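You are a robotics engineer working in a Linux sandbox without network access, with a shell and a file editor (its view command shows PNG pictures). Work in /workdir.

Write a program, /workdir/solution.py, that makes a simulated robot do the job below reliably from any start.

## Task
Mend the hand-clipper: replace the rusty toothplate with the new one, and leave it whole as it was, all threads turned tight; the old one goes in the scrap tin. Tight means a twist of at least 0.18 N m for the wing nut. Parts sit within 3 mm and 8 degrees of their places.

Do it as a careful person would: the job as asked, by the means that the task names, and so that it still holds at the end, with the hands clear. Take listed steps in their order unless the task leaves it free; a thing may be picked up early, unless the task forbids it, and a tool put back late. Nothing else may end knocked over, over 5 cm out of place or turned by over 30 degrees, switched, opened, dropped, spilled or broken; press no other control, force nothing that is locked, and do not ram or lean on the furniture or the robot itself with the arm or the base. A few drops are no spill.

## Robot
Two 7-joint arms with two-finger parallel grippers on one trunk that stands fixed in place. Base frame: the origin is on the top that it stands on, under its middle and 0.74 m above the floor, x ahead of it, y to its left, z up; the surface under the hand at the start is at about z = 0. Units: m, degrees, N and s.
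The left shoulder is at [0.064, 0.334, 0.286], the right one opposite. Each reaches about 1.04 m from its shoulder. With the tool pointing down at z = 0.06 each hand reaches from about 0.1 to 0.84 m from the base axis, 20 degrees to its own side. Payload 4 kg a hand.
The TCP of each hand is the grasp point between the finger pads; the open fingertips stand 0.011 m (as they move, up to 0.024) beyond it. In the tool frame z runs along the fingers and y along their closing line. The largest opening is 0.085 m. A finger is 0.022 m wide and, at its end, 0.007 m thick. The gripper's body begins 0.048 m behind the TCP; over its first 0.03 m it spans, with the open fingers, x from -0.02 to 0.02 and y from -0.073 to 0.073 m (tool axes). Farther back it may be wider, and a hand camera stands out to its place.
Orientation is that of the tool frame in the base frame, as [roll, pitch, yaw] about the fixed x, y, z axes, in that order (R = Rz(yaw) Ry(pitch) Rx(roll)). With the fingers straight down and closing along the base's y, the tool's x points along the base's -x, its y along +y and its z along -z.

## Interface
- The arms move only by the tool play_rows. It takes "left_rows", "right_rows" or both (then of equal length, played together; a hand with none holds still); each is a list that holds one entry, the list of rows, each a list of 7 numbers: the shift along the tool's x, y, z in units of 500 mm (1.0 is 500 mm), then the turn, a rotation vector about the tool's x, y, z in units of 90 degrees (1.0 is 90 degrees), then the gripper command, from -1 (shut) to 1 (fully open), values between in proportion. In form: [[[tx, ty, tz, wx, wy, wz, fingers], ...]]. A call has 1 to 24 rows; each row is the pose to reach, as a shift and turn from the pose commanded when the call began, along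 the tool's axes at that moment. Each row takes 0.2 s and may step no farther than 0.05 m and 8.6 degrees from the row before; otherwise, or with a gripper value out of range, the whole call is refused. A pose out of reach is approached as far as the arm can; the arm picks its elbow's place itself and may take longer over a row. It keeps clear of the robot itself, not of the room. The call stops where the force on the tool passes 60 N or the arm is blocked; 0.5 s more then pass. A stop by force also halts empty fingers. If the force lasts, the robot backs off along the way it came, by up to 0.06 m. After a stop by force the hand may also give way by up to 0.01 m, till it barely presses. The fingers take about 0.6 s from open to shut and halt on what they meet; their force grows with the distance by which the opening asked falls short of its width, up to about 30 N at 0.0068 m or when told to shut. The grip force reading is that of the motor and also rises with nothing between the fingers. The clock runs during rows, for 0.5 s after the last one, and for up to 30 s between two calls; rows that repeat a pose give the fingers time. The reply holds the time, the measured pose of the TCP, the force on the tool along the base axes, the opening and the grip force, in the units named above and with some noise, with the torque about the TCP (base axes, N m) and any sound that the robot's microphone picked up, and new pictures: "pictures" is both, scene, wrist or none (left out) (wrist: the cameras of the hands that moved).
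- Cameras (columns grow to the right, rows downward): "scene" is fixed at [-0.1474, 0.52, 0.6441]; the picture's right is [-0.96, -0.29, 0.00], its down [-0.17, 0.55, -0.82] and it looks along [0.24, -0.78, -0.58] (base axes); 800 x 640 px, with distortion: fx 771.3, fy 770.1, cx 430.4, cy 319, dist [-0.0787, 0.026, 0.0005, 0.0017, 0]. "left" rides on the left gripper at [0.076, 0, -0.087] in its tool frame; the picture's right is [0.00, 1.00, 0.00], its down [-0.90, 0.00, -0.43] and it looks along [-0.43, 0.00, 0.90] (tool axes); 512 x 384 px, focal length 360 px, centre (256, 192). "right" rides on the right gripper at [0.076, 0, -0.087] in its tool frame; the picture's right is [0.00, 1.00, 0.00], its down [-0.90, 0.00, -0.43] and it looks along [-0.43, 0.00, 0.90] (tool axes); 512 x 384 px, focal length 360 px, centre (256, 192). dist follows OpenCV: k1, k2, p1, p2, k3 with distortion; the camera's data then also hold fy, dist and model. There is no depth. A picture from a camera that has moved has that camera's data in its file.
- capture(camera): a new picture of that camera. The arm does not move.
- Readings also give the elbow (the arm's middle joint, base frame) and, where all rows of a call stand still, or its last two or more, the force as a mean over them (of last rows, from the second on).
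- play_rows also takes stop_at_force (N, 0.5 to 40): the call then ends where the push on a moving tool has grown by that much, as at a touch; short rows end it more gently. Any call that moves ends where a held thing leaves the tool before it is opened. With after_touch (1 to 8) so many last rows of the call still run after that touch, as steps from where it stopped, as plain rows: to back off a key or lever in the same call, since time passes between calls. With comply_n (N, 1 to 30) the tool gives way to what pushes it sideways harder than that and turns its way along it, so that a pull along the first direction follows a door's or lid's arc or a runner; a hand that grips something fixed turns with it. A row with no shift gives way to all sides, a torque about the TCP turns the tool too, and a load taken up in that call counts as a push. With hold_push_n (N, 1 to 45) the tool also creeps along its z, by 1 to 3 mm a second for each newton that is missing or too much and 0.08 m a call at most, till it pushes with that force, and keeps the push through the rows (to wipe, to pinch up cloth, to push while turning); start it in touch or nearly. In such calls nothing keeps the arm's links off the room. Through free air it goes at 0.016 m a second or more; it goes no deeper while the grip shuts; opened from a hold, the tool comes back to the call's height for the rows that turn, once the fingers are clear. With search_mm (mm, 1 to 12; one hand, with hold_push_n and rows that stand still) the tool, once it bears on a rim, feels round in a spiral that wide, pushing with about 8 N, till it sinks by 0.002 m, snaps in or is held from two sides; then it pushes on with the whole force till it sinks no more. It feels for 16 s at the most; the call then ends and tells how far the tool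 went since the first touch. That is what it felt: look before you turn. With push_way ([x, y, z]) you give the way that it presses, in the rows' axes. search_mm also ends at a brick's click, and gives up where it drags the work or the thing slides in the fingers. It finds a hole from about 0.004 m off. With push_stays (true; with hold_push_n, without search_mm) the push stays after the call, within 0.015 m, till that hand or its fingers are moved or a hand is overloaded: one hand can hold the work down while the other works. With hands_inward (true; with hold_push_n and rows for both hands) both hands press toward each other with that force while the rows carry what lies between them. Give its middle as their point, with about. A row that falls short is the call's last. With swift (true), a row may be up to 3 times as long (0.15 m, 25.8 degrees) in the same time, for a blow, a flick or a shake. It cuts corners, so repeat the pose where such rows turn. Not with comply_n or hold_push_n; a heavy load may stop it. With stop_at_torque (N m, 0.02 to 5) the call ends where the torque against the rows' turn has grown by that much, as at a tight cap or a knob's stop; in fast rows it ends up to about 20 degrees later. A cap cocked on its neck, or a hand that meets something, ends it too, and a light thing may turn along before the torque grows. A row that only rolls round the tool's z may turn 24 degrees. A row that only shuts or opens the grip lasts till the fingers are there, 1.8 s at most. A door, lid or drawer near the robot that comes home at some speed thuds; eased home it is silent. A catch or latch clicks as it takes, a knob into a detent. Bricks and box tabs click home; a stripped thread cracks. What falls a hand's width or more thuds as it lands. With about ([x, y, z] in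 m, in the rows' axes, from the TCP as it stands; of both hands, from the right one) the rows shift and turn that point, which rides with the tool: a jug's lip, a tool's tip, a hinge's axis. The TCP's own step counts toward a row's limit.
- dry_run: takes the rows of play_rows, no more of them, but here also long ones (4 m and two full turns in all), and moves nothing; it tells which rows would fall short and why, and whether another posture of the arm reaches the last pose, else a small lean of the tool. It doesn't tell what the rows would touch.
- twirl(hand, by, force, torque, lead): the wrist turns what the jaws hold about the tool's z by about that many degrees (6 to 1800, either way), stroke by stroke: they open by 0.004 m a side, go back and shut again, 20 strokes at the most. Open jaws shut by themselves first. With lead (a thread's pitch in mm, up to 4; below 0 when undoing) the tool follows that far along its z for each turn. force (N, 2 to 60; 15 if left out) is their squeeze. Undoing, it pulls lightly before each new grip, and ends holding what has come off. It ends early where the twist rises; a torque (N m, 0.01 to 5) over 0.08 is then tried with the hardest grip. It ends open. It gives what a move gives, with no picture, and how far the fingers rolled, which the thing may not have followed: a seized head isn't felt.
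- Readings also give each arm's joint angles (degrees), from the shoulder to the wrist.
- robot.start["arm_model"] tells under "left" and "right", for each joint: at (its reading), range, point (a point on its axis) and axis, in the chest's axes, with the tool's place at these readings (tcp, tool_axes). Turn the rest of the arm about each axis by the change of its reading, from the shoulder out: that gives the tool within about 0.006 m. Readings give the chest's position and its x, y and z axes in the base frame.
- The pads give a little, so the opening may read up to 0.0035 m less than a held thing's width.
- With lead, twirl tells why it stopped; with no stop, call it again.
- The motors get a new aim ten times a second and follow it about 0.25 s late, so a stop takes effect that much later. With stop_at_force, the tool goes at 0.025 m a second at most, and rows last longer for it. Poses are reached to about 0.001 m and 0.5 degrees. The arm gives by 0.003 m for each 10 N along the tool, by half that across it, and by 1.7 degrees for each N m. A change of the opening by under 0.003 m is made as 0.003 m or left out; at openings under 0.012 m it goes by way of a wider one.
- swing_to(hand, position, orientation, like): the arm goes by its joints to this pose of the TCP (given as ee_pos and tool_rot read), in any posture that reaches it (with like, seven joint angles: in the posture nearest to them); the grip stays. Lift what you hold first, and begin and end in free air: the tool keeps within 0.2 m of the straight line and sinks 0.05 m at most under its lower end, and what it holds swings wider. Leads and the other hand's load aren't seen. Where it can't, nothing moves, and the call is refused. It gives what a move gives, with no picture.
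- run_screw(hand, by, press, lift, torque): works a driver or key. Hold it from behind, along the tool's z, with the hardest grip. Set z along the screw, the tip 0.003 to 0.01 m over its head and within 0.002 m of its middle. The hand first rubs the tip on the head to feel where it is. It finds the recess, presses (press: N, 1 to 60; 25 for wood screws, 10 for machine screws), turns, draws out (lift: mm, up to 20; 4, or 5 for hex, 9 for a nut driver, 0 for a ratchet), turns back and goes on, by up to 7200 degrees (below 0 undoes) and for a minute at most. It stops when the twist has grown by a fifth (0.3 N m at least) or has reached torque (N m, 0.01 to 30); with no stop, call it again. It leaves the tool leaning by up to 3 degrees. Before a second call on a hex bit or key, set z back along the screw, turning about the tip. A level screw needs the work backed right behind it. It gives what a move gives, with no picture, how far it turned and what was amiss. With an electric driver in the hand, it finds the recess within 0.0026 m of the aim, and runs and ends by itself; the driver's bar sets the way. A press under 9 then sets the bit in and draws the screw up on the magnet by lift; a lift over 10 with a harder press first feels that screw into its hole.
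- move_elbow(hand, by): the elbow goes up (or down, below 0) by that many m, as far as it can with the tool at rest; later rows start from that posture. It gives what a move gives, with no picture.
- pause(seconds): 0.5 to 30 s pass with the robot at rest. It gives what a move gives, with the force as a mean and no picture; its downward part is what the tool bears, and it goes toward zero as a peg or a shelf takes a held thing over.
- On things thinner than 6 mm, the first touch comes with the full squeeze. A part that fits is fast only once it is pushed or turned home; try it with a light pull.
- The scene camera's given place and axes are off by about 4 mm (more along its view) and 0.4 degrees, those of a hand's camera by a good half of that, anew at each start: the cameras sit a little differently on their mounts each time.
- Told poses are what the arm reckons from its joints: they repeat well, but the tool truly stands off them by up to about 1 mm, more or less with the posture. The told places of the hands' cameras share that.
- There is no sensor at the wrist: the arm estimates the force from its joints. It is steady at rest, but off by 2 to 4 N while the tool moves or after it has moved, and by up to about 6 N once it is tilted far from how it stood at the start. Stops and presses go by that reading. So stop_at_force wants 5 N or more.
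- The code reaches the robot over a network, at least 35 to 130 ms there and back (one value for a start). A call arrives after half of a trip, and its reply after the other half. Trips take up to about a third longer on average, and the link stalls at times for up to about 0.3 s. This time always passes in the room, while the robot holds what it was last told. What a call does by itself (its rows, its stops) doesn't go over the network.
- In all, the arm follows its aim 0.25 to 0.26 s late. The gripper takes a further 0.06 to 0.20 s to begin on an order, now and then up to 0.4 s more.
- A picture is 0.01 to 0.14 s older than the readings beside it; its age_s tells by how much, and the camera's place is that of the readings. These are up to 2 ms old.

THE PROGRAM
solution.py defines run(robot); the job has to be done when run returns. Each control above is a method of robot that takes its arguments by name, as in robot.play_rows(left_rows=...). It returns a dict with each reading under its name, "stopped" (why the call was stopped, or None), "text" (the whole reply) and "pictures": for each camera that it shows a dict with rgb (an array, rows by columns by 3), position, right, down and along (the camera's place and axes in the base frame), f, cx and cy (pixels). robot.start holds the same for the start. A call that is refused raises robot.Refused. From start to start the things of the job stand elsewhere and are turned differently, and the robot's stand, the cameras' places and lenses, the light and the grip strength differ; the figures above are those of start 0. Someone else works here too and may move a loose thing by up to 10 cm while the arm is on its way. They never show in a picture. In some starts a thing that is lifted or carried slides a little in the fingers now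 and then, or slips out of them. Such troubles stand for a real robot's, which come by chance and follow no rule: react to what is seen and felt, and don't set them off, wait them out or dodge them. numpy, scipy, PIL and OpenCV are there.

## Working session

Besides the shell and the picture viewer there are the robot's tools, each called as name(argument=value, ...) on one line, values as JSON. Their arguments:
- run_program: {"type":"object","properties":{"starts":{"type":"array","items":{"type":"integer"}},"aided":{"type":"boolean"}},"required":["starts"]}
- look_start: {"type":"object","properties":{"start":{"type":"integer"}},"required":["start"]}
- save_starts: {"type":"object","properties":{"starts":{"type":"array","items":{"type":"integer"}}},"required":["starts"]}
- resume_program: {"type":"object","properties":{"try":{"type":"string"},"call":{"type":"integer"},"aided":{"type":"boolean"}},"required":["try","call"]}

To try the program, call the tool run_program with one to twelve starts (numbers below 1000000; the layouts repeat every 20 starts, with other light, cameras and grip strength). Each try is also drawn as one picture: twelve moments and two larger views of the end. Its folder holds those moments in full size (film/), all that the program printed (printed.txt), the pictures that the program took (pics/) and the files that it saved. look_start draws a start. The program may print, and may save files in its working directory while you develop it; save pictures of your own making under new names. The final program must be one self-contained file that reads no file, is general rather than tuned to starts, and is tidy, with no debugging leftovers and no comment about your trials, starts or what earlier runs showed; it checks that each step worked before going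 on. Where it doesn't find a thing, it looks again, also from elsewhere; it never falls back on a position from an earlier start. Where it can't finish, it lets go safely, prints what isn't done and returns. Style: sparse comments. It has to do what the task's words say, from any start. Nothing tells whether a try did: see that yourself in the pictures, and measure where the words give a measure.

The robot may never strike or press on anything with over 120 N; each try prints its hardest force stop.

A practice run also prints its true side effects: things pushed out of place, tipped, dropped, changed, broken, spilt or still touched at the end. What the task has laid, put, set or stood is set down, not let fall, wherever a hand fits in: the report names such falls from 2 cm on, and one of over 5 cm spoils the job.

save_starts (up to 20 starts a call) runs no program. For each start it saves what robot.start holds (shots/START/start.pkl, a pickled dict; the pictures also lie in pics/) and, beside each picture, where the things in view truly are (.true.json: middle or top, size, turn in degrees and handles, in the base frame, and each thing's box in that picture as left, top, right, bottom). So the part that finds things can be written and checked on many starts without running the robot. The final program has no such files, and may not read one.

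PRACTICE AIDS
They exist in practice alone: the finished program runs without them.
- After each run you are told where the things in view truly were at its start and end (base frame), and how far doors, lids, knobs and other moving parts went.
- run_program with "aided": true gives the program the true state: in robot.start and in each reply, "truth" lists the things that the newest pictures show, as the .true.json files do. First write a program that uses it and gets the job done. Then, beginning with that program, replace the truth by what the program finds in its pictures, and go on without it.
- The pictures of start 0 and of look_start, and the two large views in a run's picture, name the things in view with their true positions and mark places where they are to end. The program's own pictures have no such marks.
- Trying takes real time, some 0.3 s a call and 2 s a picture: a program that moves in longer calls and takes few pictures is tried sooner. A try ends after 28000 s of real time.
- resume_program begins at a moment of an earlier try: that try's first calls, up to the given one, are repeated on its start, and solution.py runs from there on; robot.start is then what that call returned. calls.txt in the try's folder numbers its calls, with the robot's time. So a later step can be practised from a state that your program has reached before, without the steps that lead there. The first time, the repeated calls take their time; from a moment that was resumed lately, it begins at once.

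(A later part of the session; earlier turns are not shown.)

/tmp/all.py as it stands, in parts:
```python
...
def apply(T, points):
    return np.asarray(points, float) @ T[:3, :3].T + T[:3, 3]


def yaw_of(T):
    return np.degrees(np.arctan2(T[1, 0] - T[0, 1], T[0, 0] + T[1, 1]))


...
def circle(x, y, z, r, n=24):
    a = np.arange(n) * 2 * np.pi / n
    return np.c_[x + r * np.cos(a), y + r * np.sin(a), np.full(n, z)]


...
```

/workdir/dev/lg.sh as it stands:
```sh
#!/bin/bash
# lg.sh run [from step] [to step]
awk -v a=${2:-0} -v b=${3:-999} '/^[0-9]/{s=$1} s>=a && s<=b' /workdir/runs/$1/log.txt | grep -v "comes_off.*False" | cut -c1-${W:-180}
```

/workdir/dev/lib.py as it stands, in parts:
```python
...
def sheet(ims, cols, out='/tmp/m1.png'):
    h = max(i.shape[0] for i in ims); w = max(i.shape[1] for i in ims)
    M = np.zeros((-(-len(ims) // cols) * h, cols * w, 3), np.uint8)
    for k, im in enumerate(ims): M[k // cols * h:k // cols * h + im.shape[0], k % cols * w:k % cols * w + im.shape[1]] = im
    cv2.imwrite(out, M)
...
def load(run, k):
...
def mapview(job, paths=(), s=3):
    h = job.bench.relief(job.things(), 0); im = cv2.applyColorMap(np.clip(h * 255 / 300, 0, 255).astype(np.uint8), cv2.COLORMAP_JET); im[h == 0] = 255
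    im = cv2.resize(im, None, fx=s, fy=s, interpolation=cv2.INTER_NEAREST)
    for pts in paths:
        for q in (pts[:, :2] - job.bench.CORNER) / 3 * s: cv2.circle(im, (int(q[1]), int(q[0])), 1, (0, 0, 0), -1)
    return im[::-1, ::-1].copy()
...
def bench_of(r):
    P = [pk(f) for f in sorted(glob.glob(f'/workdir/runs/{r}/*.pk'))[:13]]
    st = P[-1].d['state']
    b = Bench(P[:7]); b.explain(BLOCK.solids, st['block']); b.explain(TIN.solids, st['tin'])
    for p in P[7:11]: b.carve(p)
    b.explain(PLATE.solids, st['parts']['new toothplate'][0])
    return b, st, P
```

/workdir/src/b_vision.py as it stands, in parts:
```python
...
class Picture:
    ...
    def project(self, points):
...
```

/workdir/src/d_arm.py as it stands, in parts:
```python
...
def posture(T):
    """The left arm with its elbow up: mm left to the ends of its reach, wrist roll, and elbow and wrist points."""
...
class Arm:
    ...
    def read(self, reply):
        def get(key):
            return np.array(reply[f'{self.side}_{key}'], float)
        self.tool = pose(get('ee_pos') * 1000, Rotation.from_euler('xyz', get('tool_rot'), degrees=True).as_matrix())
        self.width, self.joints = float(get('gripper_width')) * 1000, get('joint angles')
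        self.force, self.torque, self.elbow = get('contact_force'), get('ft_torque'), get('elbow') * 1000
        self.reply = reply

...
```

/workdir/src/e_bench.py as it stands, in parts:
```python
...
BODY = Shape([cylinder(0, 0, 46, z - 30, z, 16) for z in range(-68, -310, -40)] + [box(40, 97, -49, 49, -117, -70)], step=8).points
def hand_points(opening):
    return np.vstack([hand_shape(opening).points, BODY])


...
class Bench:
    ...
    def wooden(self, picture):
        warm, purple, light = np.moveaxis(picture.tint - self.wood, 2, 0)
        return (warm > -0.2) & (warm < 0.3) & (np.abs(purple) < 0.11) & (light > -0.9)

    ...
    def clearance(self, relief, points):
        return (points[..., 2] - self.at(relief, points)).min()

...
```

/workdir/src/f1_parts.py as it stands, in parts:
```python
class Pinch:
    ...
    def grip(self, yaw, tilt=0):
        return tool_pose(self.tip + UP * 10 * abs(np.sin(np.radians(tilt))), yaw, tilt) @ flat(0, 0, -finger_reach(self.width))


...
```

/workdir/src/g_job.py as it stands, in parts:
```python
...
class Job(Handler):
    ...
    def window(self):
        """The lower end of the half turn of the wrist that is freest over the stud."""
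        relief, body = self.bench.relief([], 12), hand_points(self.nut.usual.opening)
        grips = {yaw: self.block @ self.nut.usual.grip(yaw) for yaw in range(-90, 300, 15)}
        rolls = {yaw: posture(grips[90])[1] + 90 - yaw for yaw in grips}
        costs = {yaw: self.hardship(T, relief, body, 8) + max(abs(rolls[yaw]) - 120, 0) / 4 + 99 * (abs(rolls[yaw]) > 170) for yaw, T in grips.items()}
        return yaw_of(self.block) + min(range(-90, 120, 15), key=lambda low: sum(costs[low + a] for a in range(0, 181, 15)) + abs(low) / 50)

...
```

```bash
cd /workdir && cat src/f3_find.py; dev/lg.sh 032_start57 25 40; ls runs/032_start57 | head -50
```

```text
LEVEL, FREE = (3, 3, 0, 0, 0, 5), (3, 3, 3, 6, 6, 6)


class Finder(Mover):
    """Finds the things in the hand camera's pictures."""
    surveyed = False

    def screens(self, part):
        """The other things that may hide some of this one."""
        return [(s, T) for s, T in self.things(part) if norm(apply(T, s.middle) - part.middle) < s.radius + part.shape.radius + 40]

    def showing(self, part, picture):
        """The spring's outline shows best by its colour."""
        return picture.painted(self.bench.blueness(picture)) if part is self.spring else picture

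    def miss(self, part, why):
        part.lost = True
        raise Trouble(f'the {part.name} {why}')

    def find_tin(self, pictures):
        fits = []
        for picture in pictures:
            mask = ndimage.binary_fill_holes(self.bench.red(picture) | self.bench.rusty(picture))
            mask = cv2.erode(mask.astype(np.uint8), np.ones((21, 21), np.uint8)) > 0
            fits += [fit(TIN, T, [picture], (8, 8, 0, 0, 0, 8), others=[(p.shape, p.place) for p in self.cargo()]) + (score,)
                     for score, T in sweep(TIN, np.eye(4), picture, mask, 2, 180)]
        T, score, _ = max(fits, key=lambda f: f[1] + f[2], default=(None, 0, 0))
        if score > 0.3:
            self.tin = T
            self.bench.explain(TIN.solids, T)
        return score > 0.3

    def find_clipper(self, pictures):
        for picture in pictures:
            mask = cv2.morphologyEx(self.bench.odd(picture, 31, 12).astype(np.uint8), cv2.MORPH_CLOSE, np.ones((61, 61), np.uint8))
            for _, T in sweep(CLIPPER, np.eye(4), picture, ndimage.binary_fill_holes(mask), 3):
                T, score = fit(CLIPPER, T, [picture], (8, 8, 0, 0, 0, 8))
                if score > 0.5:
                    self.block = T
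                    self.bench.explain(BLOCK.solids, T)
                    return True
        return False

    def survey(self):
        arm, idle = self.arm, self.idle
        idle.move(raised(idle.aim, max(340 - idle.aim[2, 3], 0)))
        now = bearing(idle.aim[:3, 3] - SHOULDERS['right'])
        for way in (now, -80):
            idle.move(tool_pose(SHOULDERS['right'] + turn(UP * way) @ (300, 0, 114), heading(idle.aim) + way - now))
        idle.raise_elbow()
        arm.move(uplifted(arm.aim, 340))
        pictures = self.tour()
        self.bench = Bench(pictures)
        if not (self.find_clipper(pictures[::-1]) and self.find_tin(pictures)):
            raise Trouble('the clipper or the tin is not to be seen')
        for part in self.parts[:-1]:
            part.set(self.block)
        close = [self.view(apply(self.block, (0, -15, 40)), 215, yaw_of(self.block) + yaw) for yaw in (90, 0, 180, 255)]
        arm.mount, self.block = calibrate(BLOCK, self.block, close + pictures, (COVER, HANDLE, LEVER, PLATE, WASHER, NUT))
        for part in self.parts[:-1]:
            part.set(self.block)
            part.fitted = True
        self.spring.set(self.block, self.lever)
        for picture in close:
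            self.bench.carve(picture)
        self.find_tin(pictures)
        self.new.lost = not self.search(self.new, pictures)
        self.surveyed = True

    def strange(self, part, picture):
        """Pixels of low things other than the known ones."""
        if part is self.spring:
            return self.bench.blue(picture) & self.bench.odd(picture, 8)
        mask = self.bench.odd(picture, 8, 2) & (self.bench.at(self.bench.widen(self.bench.heights, 15), picture.spots(8)) < 130)
        for shape, T in self.things(*self.kin(part)):
            mask &= ~picture.cover(shape.solids, T, 0)
        return mask

    def kin(self, part):
        return [part] + [p for p in self.parts if p.carrier is part]

    def search(self, part, pictures):
        """Looks all over these pictures for a part that stands on the table."""
        shape = part.shape
        fits = [fit(shape, T, [p], LEVEL) for p in pictures for _, T in sweep(shape, lying(shape, np.eye(4)), p, self.strange(part, p), 5)]
        fits = sorted([f for f in fits if f[1] > 0.45], key=lambda f: -f[1])[:8]
        fits = [fit(shape, T, pictures, LEVEL, others=self.things(part)) for T, _ in fits]
        T, score = max(fits, key=lambda f: f[1], default=(None, 0))
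        if score > 0.3:
            part.set(T)
            self.bench.explain(shape.solids, T)
        return score > 0.3

    def spot(self, part, picture):
        """Looks for a part round its last known place."""
        guesses, slack, picture = [part.place], LEVEL, self.showing(part, picture)
        if not (part.fitted or part.astray):
            mask = picture.cover([part.shape.middle + box(-7, 7, -7, 7, -1, 1)], part.place, 0)
            guesses += [T for _, T in sweep(part.shape, part.place, picture, mask, 6, 360 // len(part.turns))]
        elif part.fitted and part is self.nut:
            guesses, slack = [self.block @ flat(0, 0, z, yaw) for z in (0, 2.5, 5, 7.5) for yaw in range(0, 180, 15)], (0.1, 0.1, 2, 0, 0, 8)
        T, score = max((fit(part.shape, T, [picture], slack, others=self.screens(part)) for T in guesses), key=lambda f: f[1])
        seen = self.hued(part, T, picture) if part is self.spring else score > (0.25 if part.astray else 0.4)
        if seen:
            part.set(T, part.carrier)
        return seen

    def blobs(self, part, pictures, last):
        """Where these pictures show something that is not on the map, the nearest to the last place first."""
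        found = []
        for picture in pictures:
            mask = self.strange(part, picture) & ~picture.cover(ROBOT, np.eye(4), 0)
            mask = cv2.erode(mask.astype(np.uint8), np.ones((3, 3) if part is self.spring else (9, 9), np.uint8))
            _, _, stats, middles = cv2.connectedComponentsWithStats(mask)
            for area, pixel in zip(stats[1:, cv2.CC_STAT_AREA], middles[1:]):
                spot = picture.ground(pixel, 8)
                if 50 < area * picture.scale(spot) ** 2 < 5000 and norm(spot - picture.eye) < 700 and all(norm(spot - s) > 30 for s in found):
                    found.append(spot)
        return sorted((s for s in found if part.place is None or not self.bench.at(self.bench.heights, s)), key=lambda s: norm(s - last))

    def leads(self, part):
        """Places worth a close look, and how far round each to look."""
        last, reach = self.block[:3, 3] if part.place is None else part.middle, 15 + part.shape.radius
        last = np.array([*last[:2], min(last[2], 20)])
        for spot in self.blobs(part, [self.view(last, 360)], last)[:1]:
            yield spot, reach
        yield last, 130
        for spot in self.blobs(part, self.tour(), last)[:5]:
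            yield spot, reach
        yield apply(self.block, (0, -45, 30)), 130
        yield self.tin[:3, 3], 80

    def hued(self, part, T, picture):
        """Whether the picture shows the part's colour there."""
        mask, area = picture.cover(part.shape.solids, T, 0), picture.scale(apply(T, part.shape.middle)) ** 2
        if part is self.spring:
            return self.bench.blue(picture)[mask].sum() > 0.45 * mask.sum()
        return part.shape is not PLATE or (self.bench.rusty(picture)[mask].sum() * area > 130) == (part is self.old)

    def plausible(self, part, T, picture):
        inner = apply(T, part.shape.inner)
        buried = inner[:, 2] < -1
        for shape, S in self.things(*self.kin(part)):
            buried |= shape.depth(apply(inv(S), inner)) > 0.5
        return buried.mean() < 0.12 and self.hued(part, T, picture)

    def discern(self, part, target, reach, pictures):
        """The pose near the target, however the part leans and whatever it lies on, that best fits these pictures, and its score."""
        shape, others, shown = part.shape, self.things(*self.kin(part)), [self.showing(part, p) for p in pictures]
        under = self.bench.tops([apply(T, s) for other, T in others for s in other.solids])
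        odd = self.bench.blue(pictures[0]) if part is self.spring else self.bench.odd(pictures[0], 8, 6)
        masks = {}
        for z in (0, 32, 58):
            spots = pictures[0].spots(z + 6)
            borne = self.bench.at(under, spots) < 25 if z == 0 else self.bench.at(self.bench.widen(under, 9), spots) > z - 12
            masks[z] = odd & borne & (norm((spots - target)[..., :2], axis=2) < reach)
        best = None, 0.0
        for attitude in part.attitudes():
            guesses = [T for z, mask in masks.items() for _, T in sweep(shape, lying(shape, attitude, z), shown[0], mask, 4, stride=3)]
            for T in guesses:
                T, score = fit(shape, T, shown[:1], FREE)
                if score > 0.3:
                    T, score = fit(shape, triangulate(shape, T, shown), shown, FREE, others=others)
                    if score > best[1] and self.plausible(part, T, pictures[0]):
                        best = T, score
            if best[1] > 0.55:
                break
        if best[0] is None:
            return best
        twins = [fit(shape, best[0] @ about(shape.middle, turn(180 * axis)), shown, FREE, others=others) for axis in np.eye(3)]
        return max([best] + [f for f in twins if self.plausible(part, f[0], pictures[0])], key=lambda f: f[1])

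    def recover(self, part):
        """Finds a part that has been moved or has fallen, and how it lies."""
        for target, reach in self.leads(part):
            yaw, way, pictures = heading(self.arm.aim), np.sign(self.arm.joints[6]) or 1, []
            for swing in (0, 65, 130):
                pictures.append(self.view(target, 225, yaw + way * swing, pictures))
            T, score = self.discern(part, target, reach, pictures)
            if score > 0.4:
                break
        else:
            part.searches += 1
            raise Trouble(f'the {part.name} is not to be seen')
        shape, part.searches = part.shape, 0
        T = min((T @ part.turned(0, roll) for roll in part.rolls), key=tilt_of)
        low = apply(T, shape.corners)[:, 2].min()
        standing = tilt_of(T) < (25 if part is self.spring else 8) and low < 2.5
        if standing:
            T = centred(shape, lying(shape, flat(0, 0, 0, yaw_of(T))), apply(T, shape.middle))
            T = fit(shape, T, [self.showing(part, p) for p in pictures], LEVEL, others=self.things(*self.kin(part)))[0]
        part.set(lying(shape, T) if low < 1.5 else T)
        self.bench.explain(shape.solids, part.place)
        part.fitted = part.sits(self.lever.place if part is self.spring else self.block, 10 if part is self.nut else 2)
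        part.lost, part.faulty, part.astray = False, False, not (standing or part.fitted)
        if part is self.spring and part.fitted:
            part.set(self.lever.place, self.lever)
        if part is self.lever and not self.sprung(pictures):
            self.spring.lost = True

    def sprung(self, pictures):
        """Whether the spring, if it is thought to ride in the lever, is seen there."""
        spring = self.spring
        if spring.carrier is not self.lever:
            return True
        spring.fitted = any(self.spot(spring, picture) for picture in pictures) and spring.sits(self.lever.place)
        spring.set(self.lever.place, self.lever if spring.fitted else None)
        return spring.fitted
25 tighten the wing nut | call 409 t 590 cpu 47
      askew False elbow off 65 roll off -13 [ 57.6  40.8 -21.1  84.4  16.3  57.4 172.4] (240.2 -165.1 130.0 y-47.0 t179.6)
   t596 spot #66 wing nut (240.3 -165.2 5.4 y105.1 t0.0) w84.9 True  score 0.51
      twist -0.13 h -75 z 102.8 w 14.1
      play {} short at [ 240.1 -166.1  102.7] goal [ 240.34 -165.16  102.52] F [ 0.9 -0.5 -0.4] tq [ 0.25  0.17 -0.1 ] q7 -175.6 []
   TROUBLE Trouble('the fingers do not get round the wing nut') call 427 at (240.1 -166.1 102.7 y145.7 t179.6) tion.py", line 1312, in regrip
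      play {'stop_at_force': 20} short at [ 240.3 -165.1  112.1] goal [ 240.1 -166.1  135. ] F [-0.7 -1.3  1.8] tq [ 0.4  -0.02 -0.19] q7 -175.9 []
26 tighten the wing nut | call 429 t 626 cpu 48
      askew True elbow off 210 roll off 40 [ 104.3   55.7   67.1   87.   -52.4   73.  -175.9] (240.5 -164.9 111.8 y145.6 t179.6)
      play {} short at [ 240.5 -165.   111.9] goal [ 240.3 -165.1  200. ] F [-0.7 -1.2  1.7] tq [ 0.41 -0.02 -0.22] q7 -175.9 []
   t644 spot #67 wing nut (240.3 -165.1 5.3 y105.1 t0.0) w85.2 True  score 0.49
      twist 0.16 h -75 z 102.5 w 14.1
      play {} short at [ 239.9 -165.8  102.7] goal [ 240.33 -165.14  102.44] F [ 1.4 -0.6  0.8] tq [0.28 0.27 0.12] q7 -174.0 []
   TROUBLE Trouble('the fingers do not get round the wing nut') call 454 at (239.9 -165.8 102.7 y144.2 t179.7) tion.py", line 1312, in regrip
      play {'stop_at_force': 20} None at [ 240.2 -165.7  135. ] goal [ 239.9 -165.8  135. ] F [ 1.5 -1.6  0.3] tq [ 0.47  0.34 -0.06] q7 -175.6 []
27 tighten the wing nut | call 456 t 674 cpu 49
      askew True elbow off 206 roll off 39 [ 104.5   54.    68.3   85.4  -50.6   75.4 -175.6] (240.4 -165.4 134.8 y144.1 t179.6)
      play {} short at [ 240.3 -165.8  142.6] goal [ 239.9 -165.8  200. ] F [ 0.7 -0.8  0.7] tq [ 0.16  0.2  -0.13] q7 -175.5 []
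   t693 spot #68 wing nut (240.3 -165.1 5.0 y105.0 t0.0) w85.2 True  score 0.49
      twist 0.00 h -75 z 103.3 w 14.1
      play {} short at [ 239.6 -164.7  102.5] goal [ 240.32 -165.1   102.09] F [ 1.3 -1.1  0.9] tq [0.44 0.22 0.09] q7 -175.4 []
   TROUBLE Trouble('the fingers do not get round the wing nut') call 485 at (239.6 -164.7 102.5 y55.4 t179.7) tion.py", line 1312, in regrip
      play {'stop_at_force': 20} short at [ 239.8 -164.8  105.2] goal [ 239.6 -164.7  135. ] F [ 1.6 -2.   0.3] tq [ 0.58  0.24 -0.07] q7 -175.5 []
28 tighten the wing nut | call 487 t 725 cpu 49
      askew True elbow off 209 roll off 40 [ 104.1   55.7   66.    87.8  -52.4   71.5 -175.5] (239.7 -164.6 105.0 y55.4 t179.7)
      play {} short at [ 239.7 -164.7  105.1] goal [ 239.8 -164.8  200. ] F [ 1.8 -2.1  0.3] tq [ 0.61  0.25 -0.03] q7 -175.5 []
   t743 spot #69 wing nut (240.3 -165.1 4.9 y105.1 t0.0) w85.2 True  score 0.50
      twist -0.03 h -75 z 101.8 w 14.1
      play {} short at [ 240.7 -165.3  102.4] goal [ 240.33 -165.11  102.05] F [ 0.8 -1.1  0.4] tq [ 0.37  0.25 -0.09] q7 -172.1 []
   TROUBLE Trouble('the fingers do not get round the wing nut') call 514 at (240.7 -165.3 102.4 y142.8 t179.9) tion.py", line 1312, in regrip
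      play {'stop_at_force': 20} None at [ 240.6 -165.   135.6] goal [ 240.7 -165.3  135. ] F [ 0.4 -2.1 -0.3] tq [ 0.38  0.13 -0.16] q7 -173.8 []
29 tighten the wing nut | call 516 t 775 cpu 50
      askew True elbow off 199 roll off 38 [ 103.8   52.8   66.2   85.6  -49.2   74.1 -175. ] (240.7 -165.0 135.4 y142.8 t179.9)
      play {} short at [ 240.9 -164.1  361.9] goal [ 240.7 -165.3  400. ] F [ 1.3 -0.8 -0.1] tq [0.2  0.34 0.02] q7 -175.8 []
      askew True elbow off 222 roll off 37 [ 101.2   53.6  102.2   57.3  -62.5  117.5 -175.8] (240.9 -164.1 361.4 y52.8 t179.9)
   t799 spot #70 wing nut (240.3 -165.2 4.8 y105.0 t0.0) w84.9 True  score 0.50
      twist 0.16 h -75 z 102.7 w 14.1
      play {} short at [ 240.2 -165.4  102.8] goal [ 240.33 -165.17  101.98] F [ 0.1 -0.2  1.8] tq [0.19 0.2  0.02] q7 -175.5 []
   TROUBLE Trouble('the fingers do not get round the wing nut') call 543 at (240.2 -165.4 102.8 y-123.7 t179.9) tion.py", line 1312, in regrip
      play {'stop_at_force': 20} short at [ 240.2 -165.   104.4] goal [ 240.2 -165.4  135. ] F [ 0.1 -0.4  1.3] tq [ 0.21  0.26 -0.03] q7 -175.5 []
30 tighten the wing nut | call 545 t 831 cpu 51
      askew True elbow off 213 roll off 41 [ 104.2   56.3   66.9   87.8  -53.5   72.2 -175.5] (240.3 -165.0 104.3 y-123.8 t179.9)
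      play {} short at [ 240.2 -165.   104.3] goal [ 240.2 -165.   200. ] F [ 0.1 -0.4  1.4] tq [ 0.19  0.26 -0.03] q7 -175.5 []
   t850 spot #71 wing nut (240.3 -165.1 4.7 y105.2 t0.0) w85.2 True  score 0.48
      twist 0.19 h -75 z 101.5 w 14.1
      play {} short at [ 240.1 -164.9  101.3] goal [ 240.32 -165.09  101.86] F [ 1.  -1.3  1.1] tq [0.2  0.25 0.1 ] q7 -175.3 []
   TROUBLE Trouble('the fingers do not get round the wing nut') call 571 at (240.1 -164.9 101.3 y77.9 t179.6) tion.py", line 1312, in regrip
      play {'stop_at_force': 20} short at [ 240.3 -165.5  108.6] goal [ 240.1 -164.9  135. ] F [ 0.  -1.6  1.5] tq [ 0.34  0.07 -0.07] q7 -175.7 []
001_tour-survey.pk
002_tour-survey.pk
003_tour-survey.pk
004_tour-survey.pk
005_tour-survey.pk
006_tour-survey.pk
007_tour-survey.pk
008_view-survey.pk
009_view-survey.pk
010_view-survey.pk
011_view-survey.pk
012_reach_for-grasp_nut.pk
013_unscrew-attempt.pk
014_set_down-f.pk
015_park-attempt.pk
016_reach_for-pick.pk
017_pick-f.pk
018_set_down-f.pk
019_park-attempt.pk
020_reach_for-pick.pk
021_pick-f.pk
022_set_down-f.pk
023_park-attempt.pk
024_reach_for-pick.pk
025_pick-f.pk
026_set_down-f.pk
027_park-attempt.pk
028_reach_for-pick.pk
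029_pick-f.pk
030_set_down-f.pk
031_park-attempt.pk
032_reach_for-pick.pk
033_pick-f.pk
034_scrap-attempt.pk
035_set_down-f.pk
036_view-look_at_tin.pk
037_reach_for-pick.pk
038_pick-f.pk
039_sight-entries.pk
040_sight-entries.pk
041_put_on-attempt.pk
042_reach_for-pick.pk
043_pick-f.pk
044_sight-entries.pk
045_sight-entries.pk
046_put_on-attempt.pk
047_reach_for-pick.pk
048_pick-f.pk
049_sight-entries.pk
050_sight-entries.pk
```

```bash
cd /workdir && cat dev/lib.py dev/dry.py dev/build.sh dev/hooks.py 2>/dev/null | head -300; ls dev; ls runs/032_start57 | tail -30
```

```text
import pickle, glob, sys, re, time
for f in sorted(glob.glob('/workdir/src/*.py')):
    exec(compile(open(f).read(), f, 'exec'))
CAL = {s: np.load(f'/workdir/dev/cal{s}.npy') for s in (5, 16)}
def mount_of(s): return pose(CAL[s][:3] * 1000, turn(np.degrees(CAL[s][3:])))
def old(name):
    f = glob.glob('/workdir/runs/' + name.replace('/', '*/') + '.pkl')[0]
    d = pickle.load(open(f, 'rb'))
    p = Picture(d['pic'], pose(d['p'] * 1000, d['R']), d['w'] * 1000)
    s = int(re.search(r'start(\d+)', f).group(1))
    if s in CAL: p.place(mount_of(s))
    p.name = name
    return p
def draw(pic, items, scale=3, crop=None, hand=False):
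    im = cv2.resize(pic.rgb[..., ::-1], None, fx=scale, fy=scale, interpolation=cv2.INTER_CUBIC)
    allp = []
    for k, (shape, T) in enumerate(items):
        idx, X, u, n = pic.edges(shape, T, [o for j, o in enumerate(items) if j != k])
        allp.append(u)
        for q in (u + 0.5) * scale - 0.5: cv2.circle(im, (int(round(q[0] * 16)), int(round(q[1] * 16))), 14, [(0, 0, 255), (0, 255, 0), (255, 0, 255)][k % 3], -1, cv2.LINE_AA, 4)
    if hand:
        h = hand_shape(pic.width); i = h.outline(apply(inv(pic.tool), pic.eye))
        for q in (pic.project(apply(pic.tool, h.points[i])) + 0.5) * scale: cv2.circle(im, (int(np.clip(q[0], -9, 9999)), int(np.clip(q[1], -9, 9999))), 2, (0, 255, 255), -1)
    if crop:
        u = np.vstack(allp[:1]); c = (u.min(0) + u.max(0)) / 2 if len(u) else pic.size / 2
        c = np.clip(c, np.array(crop) / 2, pic.size - np.array(crop) / 2)
        x0, y0 = ((c - np.array(crop) / 2) * scale).astype(int)
        im = im[y0:y0 + int(crop[1] * scale), x0:x0 + int(crop[0] * scale)].copy()
    cv2.putText(im, getattr(pic, 'name', ''), (3, 12), 0, 0.45, (0, 255, 255), 1)
    return im
def sheet(ims, cols, out='/tmp/m1.png'):
    h = max(i.shape[0] for i in ims); w = max(i.shape[1] for i in ims)
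    M = np.zeros((-(-len(ims) // cols) * h, cols * w, 3), np.uint8)
    for k, im in enumerate(ims): M[k // cols * h:k // cols * h + im.shape[0], k % cols * w:k % cols * w + im.shape[1]] = im
    cv2.imwrite(out, M)
np.set_printoptions(precision=2, suppress=True, linewidth=200)
def pk(f):
    if not f.startswith('/'): f = sorted(glob.glob('/workdir/runs/' + f.replace('/', '*/') + '*.pk'))[0]
    d = pickle.load(open(f, 'rb')); d['pic']['rgb'] = cv2.imdecode(d['pic']['rgb'], 1)
    p = Picture(d['pic'], d['tool'], d['width']); p.place(d['mount']); p.name = '/'.join(f.split('/')[-2:])[:-3]; p.d = d
    return p
def pks(run, pat=''):
    return [pk(f) for f in sorted(glob.glob(f'/workdir/runs/{run}*/*{pat}*.pk'))]
def small(p, s=0.6):
    im = cv2.resize(p.rgb[..., ::-1], None, fx=s, fy=s, interpolation=cv2.INTER_AREA); cv2.putText(im, p.name[:44], (3, 12), 0, 0.4, (0, 255, 255), 1); return im
def run_pics(r): return [pk(f) for f in sorted(glob.glob(f'/workdir/runs/{r}/*.pk'))]
def truth(P):
    out = {}
    for p in P:
        t = p.d['truth']
        for x in (t['things'] if isinstance(t, dict) else t or []): out[x['name']] = x
    return out
NAMES={'wing nut':NUT,'washer':WASHER,'head cover':COVER,'finger lever':LEVER,'thumb handle':HANDLE,'new toothplate':PLATE,'rusty toothplate':PLATE,'spring':SPRING}
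def compare(P):
    for p in P:
        st=p.d['state']; tr=truth([p])
        for n,(T,c,f) in st['parts'].items():
            t=tr.get(n.replace('washer','brass washer'))
            if t and T is not None and c=='arm':
                X=apply(T,NAMES[n].corners); print(p.name[-22:],n,'est',apply(T,NAMES[n].middle).round(1),round(yaw_of(T),1),'true',np.array(t['centre'])*1000,t['yaw'],'tilt',t['tilt'],'z',np.array(t['foot_top_z'])*1000,X[:,2].min().round(1))
class FakeRobot:
    class Refused(Exception): pass
def load(run, k):
    s = pickle.load(open(f'/workdir/runs/{run}/state{k:02d}.sv', 'rb'))
    r = FakeRobot(); r.start = dict(pictures={x: dict(position=[0, 0, 0], right=[1, 0, 0], down=[0, 1, 0], along=[0, 0, 1]) for x in ('left', 'right')})
    for x in ('left', 'right'):
        r.start.update({f'{x}_ee_pos': s['aim'][:3, 3] / 1000, f'{x}_tool_rot': Rotation.from_matrix(s['aim'][:3, :3]).as_euler('xyz', degrees=True), f'{x}_gripper_width': s['opening'] / 1000,
                        f'{x}_joint angles': [0] * 6 + [posture(s['aim'])[1]], f'{x}_contact_force': [0] * 3, f'{x}_elbow': [0] * 3, f'{x}_ft_torque': [0] * 3})
    job = Job(r); src = open('/workdir/dev/hook2.py').read(); i = src.index('def _load'); g = dict(globals(), _calls=[0], _count=[0]); exec(src[i:src.index('RESUME = None')], g); g['_load'](job, s)
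    job.path = []
    def play(poses, openings=None, **o):
        job.path += poses; job.arm.aim = job.arm.tool = poses[-1]
        if openings: job.arm.opening = job.arm.width = openings[-1]
    job.arm.play = play
    return job
def mapview(job, paths=(), s=3):
    h = job.bench.relief(job.things(), 0); im = cv2.applyColorMap(np.clip(h * 255 / 300, 0, 255).astype(np.uint8), cv2.COLORMAP_JET); im[h == 0] = 255
    im = cv2.resize(im, None, fx=s, fy=s, interpolation=cv2.INTER_NEAREST)
    for pts in paths:
        for q in (pts[:, :2] - job.bench.CORNER) / 3 * s: cv2.circle(im, (int(q[1]), int(q[0])), 1, (0, 0, 0), -1)
    return im[::-1, ::-1].copy()
def leaflet_pts(t):
    c = np.array(t['centre']) * 1000; T = flat(c[0], c[1], 0, t['yaw'])
    return T, np.array([(x, -96 + s * 152, s * 265) for x in np.linspace(-208, 208, 100) for s in np.linspace(0, 1, 40)])
def bench_of(r):
    P = [pk(f) for f in sorted(glob.glob(f'/workdir/runs/{r}/*.pk'))[:13]]
    st = P[-1].d['state']
    b = Bench(P[:7]); b.explain(BLOCK.solids, st['block']); b.explain(TIN.solids, st['tin'])
    for p in P[7:11]: b.carve(p)
    b.explain(PLATE.solids, st['parts']['new toothplate'][0])
    return b, st, P
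exec(open('/workdir/dev/lib.py').read())
def dry(r, verbose=False, tweak=None):
    global fit, imprint
    job = load(r, 1); P = [pk(f) for f in sorted(glob.glob(f'/workdir/runs/{r}/*.pk'))[:11]]
    T, pts = leaflet_pts(truth(P)['clipper leaflet']); X = apply(T, pts)
    from scipy.spatial import cKDTree; tree = cKDTree(X)
    arm = job.arm; real = arm.play
    def play(poses, openings=None, **o):
        who = sys._getframe(2).f_code.co_name
        up = {'set_down': 7, 'press': 2, 'entries': 11 if job.nut.carrier else 0}.get(who, 0) if o.get('stop_at_force') == 5 else 0
        real([raised(P, up) for P in poses], openings)
        if openings and openings[-1] == 0: arm.width = job.cur.pinch.width - 0.7
        return 'touch' if up else None
    arm.play = play; job.limber = arm.raise_elbow = lambda: None; arm.picture = lambda: None; arm.twist = lambda: 0
    job.spot = lambda *a: True; job.regard = job.sight = lambda *a: None; job.showing = lambda *a: None; job.sprung = lambda *a: True; job.find_tin = lambda *a: True
    def check_tin(): job.view(job.tin[:3, 3], 260); job.scrapped = True
    job.check_tin = check_tin
    job.comes_off = lambda: job.nut.fitted
    def tighten():
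        job.grasp_nut(job.window()); job.tight = True; job.let_go(job.nut); job.nut.set(job.block)
    job.tighten = tighten
    fit = lambda shape, T, *a, **k: (T, 1); imprint = lambda s, *a: s
    if tweak: tweak(job)
    out = []; t0 = time.time()
    for k in range(60):
        step = job.next_step()
        if not step: break
        job.cur = step[2] if len(step) > 2 else job.nut; n = len(job.path); arm.joints[6] = posture(arm.aim)[1]
        ok = job.attempt(*step); path = job.path[n:]
        gap = min(tree.query(apply(P, hand_points(40)))[0].min() for P in path[::2]) if path else 99
        out.append((step[0], ok, gap, max([P[2, 3] for P in path] or [0]), max([strain(P) for P in path] or [0])))
        if verbose: print(k, *[round(v) if isinstance(v, float) else v for v in out[-1]], job.cur.middle.round(), 'tilt %.0f' % tilt_of(job.cur.place), 'lean', lean(arm.aim).round(), 'h %.0f' % heading(arm.aim))
    print(r, 'steps', len(out), 'troubles', sum(not o[1] for o in out), 'gap %.0f' % min(o[2] for o in out), min(out, key=lambda o: o[2])[0], '| top', [round(o[3]) for o in out if 'lay' in o[0] or 'put on' in o[0]], 'strain %.0f' % max(o[4] for o in out), 'cpu %.0f' % (time.time() - t0))
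    return job
if __name__ == '__main__' and len(sys.argv) > 1:
    for r in sys.argv[1:]: dry(r, len(sys.argv) == 2)
#!/bin/bash
# build.sh [state.sv|-] [extra.py] ; env STOP=k
cd /workdir; cat src/*.py dev/hook.py dev/hook2.py > solution.py
if [ -n "$1" ] && [ "$1" != "-" ]; then python - "$1" >> solution.py <<'P'
import sys, base64, zlib, pickle
b = open(sys.argv[1], 'rb').read(); print('RESUME =', repr(base64.b64encode(zlib.compress(b)))); print('resume at call', pickle.loads(b)['call'], file=sys.stderr)
P
fi
[ -n "$2" ] && cat "$2" >> solution.py
[ -n "$STOP" ] && echo "STOP = $STOP" >> solution.py
python -m py_compile solution.py
base0.py
build.sh
cal.py
cal16.npy
cal5.npy
cal5.py
conv.py
drops.py
dry.py
e1.py
e2.py
e3.py
e4.py
e5.py
e6.py
e7.py
e8.py
e9.py
geo.py
hook.py
hook2.py
kin0.py
lg.sh
lib.py
models_p.py
mont.py
mv0.py
og.py
refine.py
sum.sh
t1.py
t2.py
x1.py
x2.py
state01.sv
state02.sv
state03.sv
state04.sv
state05.sv
state06.sv
state07.sv
state08.sv
state09.sv
state10.sv
state11.sv
state12.sv
state13.sv
state14.sv
state15.sv
state16.sv
state17.sv
state18.sv
state19.sv
state20.sv
state21.sv
state22.sv
state23.sv
state24.sv
state25.sv
state26.sv
state27.sv
state28.sv
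state29.sv
state30.sv
```

```bash
cd /workdir && cat > /tmp/w.py <<'E'
exec(open('/workdir/dev/lib.py').read())
for r in sys.argv[1:]:
    job = load(r, 1); self = job
    relief, body = self.bench.relief([], 12), hand_points(self.nut.usual.opening)
    grips = {yaw: self.block @ self.nut.usual.grip(yaw) for yaw in range(-90, 300, 15)}
    rolls = {yaw: posture(grips[90])[1] + 90 - yaw for yaw in grips}
    print(r, job.block[:2,3].round(), round(yaw_of(job.block)), 'window', job.window())
    print('  yaw ', ' '.join('%4d' % y for y in grips))
    print('  roll', ' '.join('%4d' % rolls[y] for y in grips))
    print('  clr ', ' '.join('%4d' % job.bench.clearance(relief, apply(T, body)) for T in grips.values()))
    if r.endswith('57'):
        cv2.imwrite('/tmp/m1.png', mapview(job, [apply(grips[y], BODY) for y in (180,)]))
E
python /tmp/w.py 032_start57 032_start52 032_start53 032_start54 032_start55 032_start38 032_start42 032_start49 030_start61 030_start46 030_start47 030_start48 030_start51 029_start44; ls runs
```

```text
032_start57 [ 240. -165.] 0 window -74.98350209643664
  yaw   -90  -75  -60  -45  -30  -15    0   15   30   45   60   75   90  105  120  135  150  165  180  195  210  225  240  255  270  285
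  roll  200  185  170  155  140  125  110   95   80   65   50   35   20    5   -9  -24  -39  -54  -69  -84  -99 -114 -129 -144 -159 -174
  clr    75   75   75   75   75   75   75   75   75   75   75   75   75   75  -38 -132 -118 -132 -132 -132 -132   75   75   75   75   75
032_start52 [ 290. -215.] 0 window 0.047616216234178395
  yaw   -90  -75  -60  -45  -30  -15    0   15   30   45   60   75   90  105  120  135  150  165  180  195  210  225  240  255  270  285
  roll  202  187  172  157  142  127  112   97   82   67   52   37   22    7   -7  -22  -37  -52  -67  -82  -97 -112 -127 -142 -157 -172
  clr    75   75   75   75   75   75   75   75   75   75   75   75   75   75   75   75   75   75   75   75   75   75   75   75   75   75
032_start53 [ 291. -164.] 0 window -0.053636429910935084
  yaw   -90  -75  -60  -45  -30  -15    0   15   30   45   60   75   90  105  120  135  150  165  180  195  210  225  240  255  270  285
  roll  205  190  175  160  145  130  115  100   85   70   55   40   25   10   -4  -19  -34  -49  -64  -79  -94 -109 -124 -139 -154 -169
  clr    75   75   75   75   75   75   75   75   75   75   75   75   75   75   75   75   75   75   75   75   75   75   75   75   75   75
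032_start54 [ 290. -165.] 0 window -0.06149896456625393
  yaw   -90  -75  -60  -45  -30  -15    0   15   30   45   60   75   90  105  120  135  150  165  180  195  210  225  240  255  270  285
  roll  204  189  174  159  144  129  114   99   84   69   54   39   24    9   -5  -20  -35  -50  -65  -80  -95 -110 -125 -140 -155 -170
  clr    75   75   75   75   75   75   75   75   75   75   75   75   75   75   75   75   71   57   61   75   57   57   75   75   75   75
032_start55 [ 240. -215.] 0 window -75.22049112676552
  yaw   -90  -75  -60  -45  -30  -15    0   15   30   45   60   75   90  105  120  135  150  165  180  195  210  225  240  255  270  285
  roll  198  183  168  153  138  123  108   93   78   63   48   33   18    3  -11  -26  -41  -56  -71  -86 -101 -116 -131 -146 -161 -176
  clr    75   75   75   75   75   75   75   75   75   75   75   75   75   75 -132 -132 -132 -132 -132 -132 -132 -132   75   75   75   75
032_start38 [ 239. -115.] 0 window -0.07127795316260661
  yaw   -90  -75  -60  -45  -30  -15    0   15   30   45   60   75   90  105  120  135  150  165  180  195  210  225  240  255  270  285
  roll  202  187  172  157  142  127  112   97   82   67   52   37   22    7   -7  -22  -37  -52  -67  -82  -97 -112 -127 -142 -157 -172
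  clr    75   75   75   75   75   75   75   75   75   75   75   75   75   75   75   75   75   75   75   75   75   75   75   75   75   75
032_start42 [140. -64.] 0 window -0.014021107105731213
  yaw   -90  -75  -60  -45  -30  -15    0   15   30   45   60   75   90  105  120  135  150  165  180  195  210  225  240  255  270  285
  roll  191  176  161  146  131  116  101   86   71   56   41   26   11   -3  -18  -33  -48  -63  -78  -93 -108 -123 -138 -153 -168 -183
  clr    75   55   55   55   55   55   55   55   55   75   75   75   75   75   75   61   47   57   67   57   47   71   75   75   75   55
032_start49 [251. -53.] 45 window 44.909180756972496
  yaw   -90  -75  -60  -45  -30  -15    0   15   30   45   60   75   90  105  120  135  150  165  180  195  210  225  240  255  270  285
  roll  161  146  131  116  101   86   71   56   41   26   11   -3  -18  -33  -48  -63  -78  -93 -108 -123 -138 -153 -168 -183 -198 -213
  clr    75   75   75   75   75   75   75   75   75   75   75   75   75   75   75   75   75   75   75   75   75   75   75   75   75   75
030_start61 [ 290. -165.] 0 window 0.05233846290254731
  yaw   -90  -75  -60  -45  -30  -15    0   15   30   45   60   75   90  105  120  135  150  165  180  195  210  225  240  255  270  285
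  roll  204  189  174  159  144  129  114   99   84   69   54   39   24    9   -5  -20  -35  -50  -65  -80  -95 -110 -125 -140 -155 -170
  clr    75   75   75   75   75   75   75   75   75   75   75   75   75   75   75   75   75   75   75   75   75   75   75   75   75   75
030_start46 [ 291. -115.] 0 window -0.09851927381062793
  yaw   -90  -75  -60  -45  -30  -15    0   15   30   45   60   75   90  105  120  135  150  165  180  195  210  225  240  255  270  285
  roll  207  192  177  162  147  132  117  102   87   72   57   42   27   12   -2  -17  -32  -47  -62  -77  -92 -107 -122 -137 -152 -167
  clr    75   75   75   75   75   75   75   75   75   75   75   75   75   75   75   75   75   75   75   75   75   75   75   75   75   75
030_start47 [ 290. -115.] 0 window -0.08404535154304318
  yaw   -90  -75  -60  -45  -30  -15    0   15   30   45   60   75   90  105  120  135  150  165  180  195  210  225  240  255  270  285
  roll  207  192  177  162  147  132  117  102   87   72   57   42   27   12   -2  -17  -32  -47  -62  -77  -92 -107 -122 -137 -152 -167
  clr    75   75   75   75   75   75   75   75   75   75   75   75   75   75   75   75   75   75   75   75   75   75   75   75   75   75
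030_start48 [ 240. -115.] 0 window -0.014336050524863326
  yaw   -90  -75  -60  -45  -30  -15    0   15   30   45   60   75   90  105  120  135  150  165  180  195  210  225  240  255  270  285
  roll  202  187  172  157  142  127  112   97   82   67   52   37   22    7   -7  -22  -37  -52  -67  -82  -97 -112 -127 -142 -157 -172
  clr    75   75   75   75   75   75   75   75   75   75   75   75   75   75   75   75   75   75   75   75   75   75   75   75   75   75
030_start51 [ 240. -215.] 0 window -0.043698171508512816
  yaw   -90  -75  -60  -45  -30  -15    0   15   30   45   60   75   90  105  120  135  150  165  180  195  210  225  240  255  270  285
  roll  198  183  168  153  138  123  108   93   78   63   48   33   18    3  -11  -26  -41  -56  -71  -86 -101 -116 -131 -146 -161 -176
  clr    75   75   75   75   75   75   75   75   75   75   75   75   75   75   75   75   75   75   75   75   75   75   75   75   75   75
029_start44 [ 240. -115.] 0 window -0.004077566741247196
  yaw   -90  -75  -60  -45  -30  -15    0   15   30   45   60   75   90  105  120  135  150  165  180  195  210  225  240  255  270  285
  roll  201  186  171  156  141  126  111   96   81   66   51   36   21    6   -8  -23  -38  -53  -68  -83  -98 -113 -128 -143 -158 -173
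  clr    75   75   75   75   75   75   75   75   75   75   75   75   75   75   75   75   75   75   75   75   75   75   75   75   75   75
002_start3
003_start16
004_start16
005_start16
006_start16
007_start5
008_start5
009_start5
011_start0
012_start10
012_start12
012_start17
012_start19
012_start2
012_start34
012_start9
013_start5
014_start5
015_start5
016_start5
017_start5
018_start5
019_start16
020_start20
021_start22
021_start23
021_start29
021_start30
021_start39
022_start23
023_start23
024_start23
025_start23
026_start23
027_start23
028_start23
029_start44
030_start46
030_start47
030_start48
030_start51
030_start52
030_start61
031_start61
032_start38
032_start42
032_start49
032_start52
032_start53
032_start54
032_start55
032_start57
```

View /tmp/m1.png

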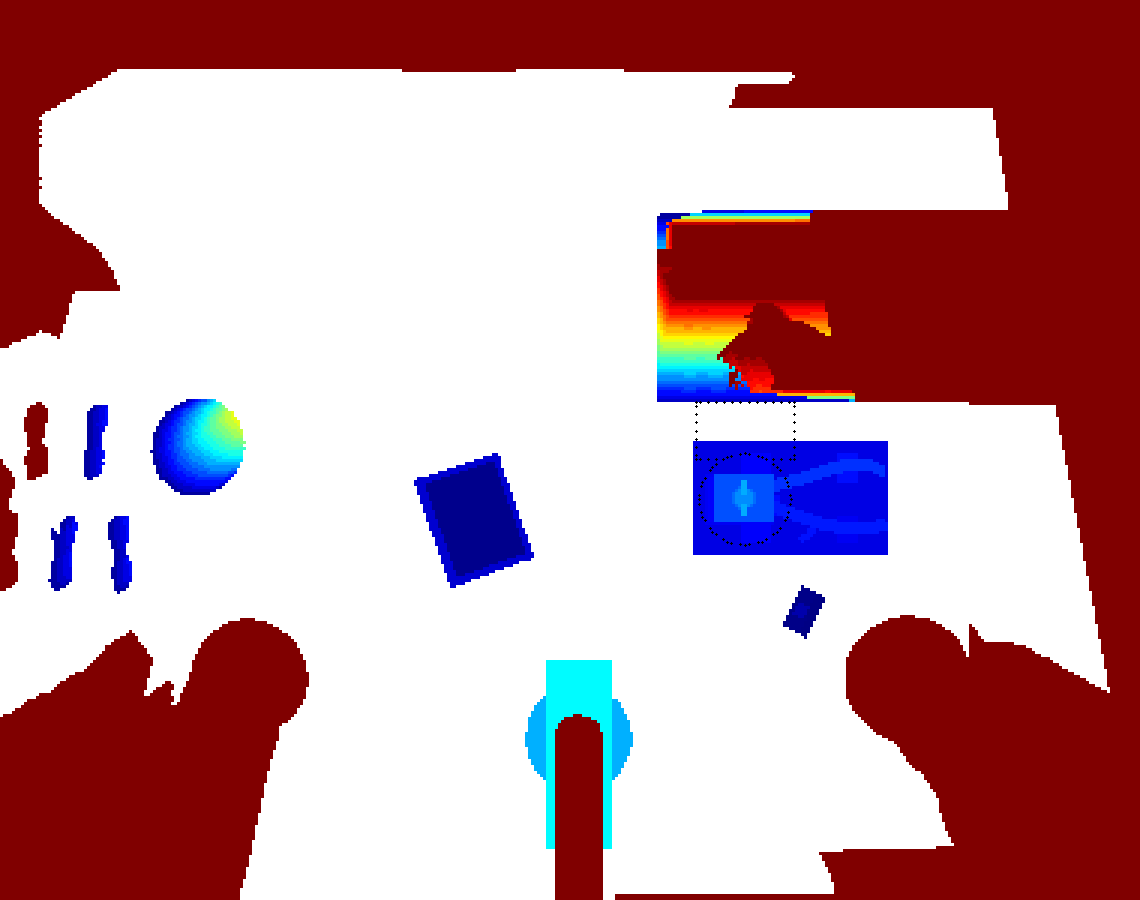

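```bash
cd /workdir && cat > /tmp/w2.py <<'E'
exec(open('/workdir/dev/lib.py').read())
b, st, P = bench_of(sys.argv[1])
ims=[]
for p in P[3:11]:
    im = p.rgb[..., ::-1].copy()
    w = b.wooden(p)
    im[~w] = im[~w]*0.6 + np.array([0,0,100])
    for X in [(345,-190,180),(345,-165,180),(345,-220,180)]:
        u = p.project(np.array([X],float))[0]; cv2.circle(im,(int(np.clip(u[0],-9,999)),int(np.clip(u[1],-9,999))),3,(0,255,0),-1)
    cv2.putText(im, str(p.eye.round()), (3,12),0,0.45,(0,255,255),1)
    ims.append(im)
sheet(ims,3)
E
python /tmp/w2.py 032_start57
```

```text
(no output)
```

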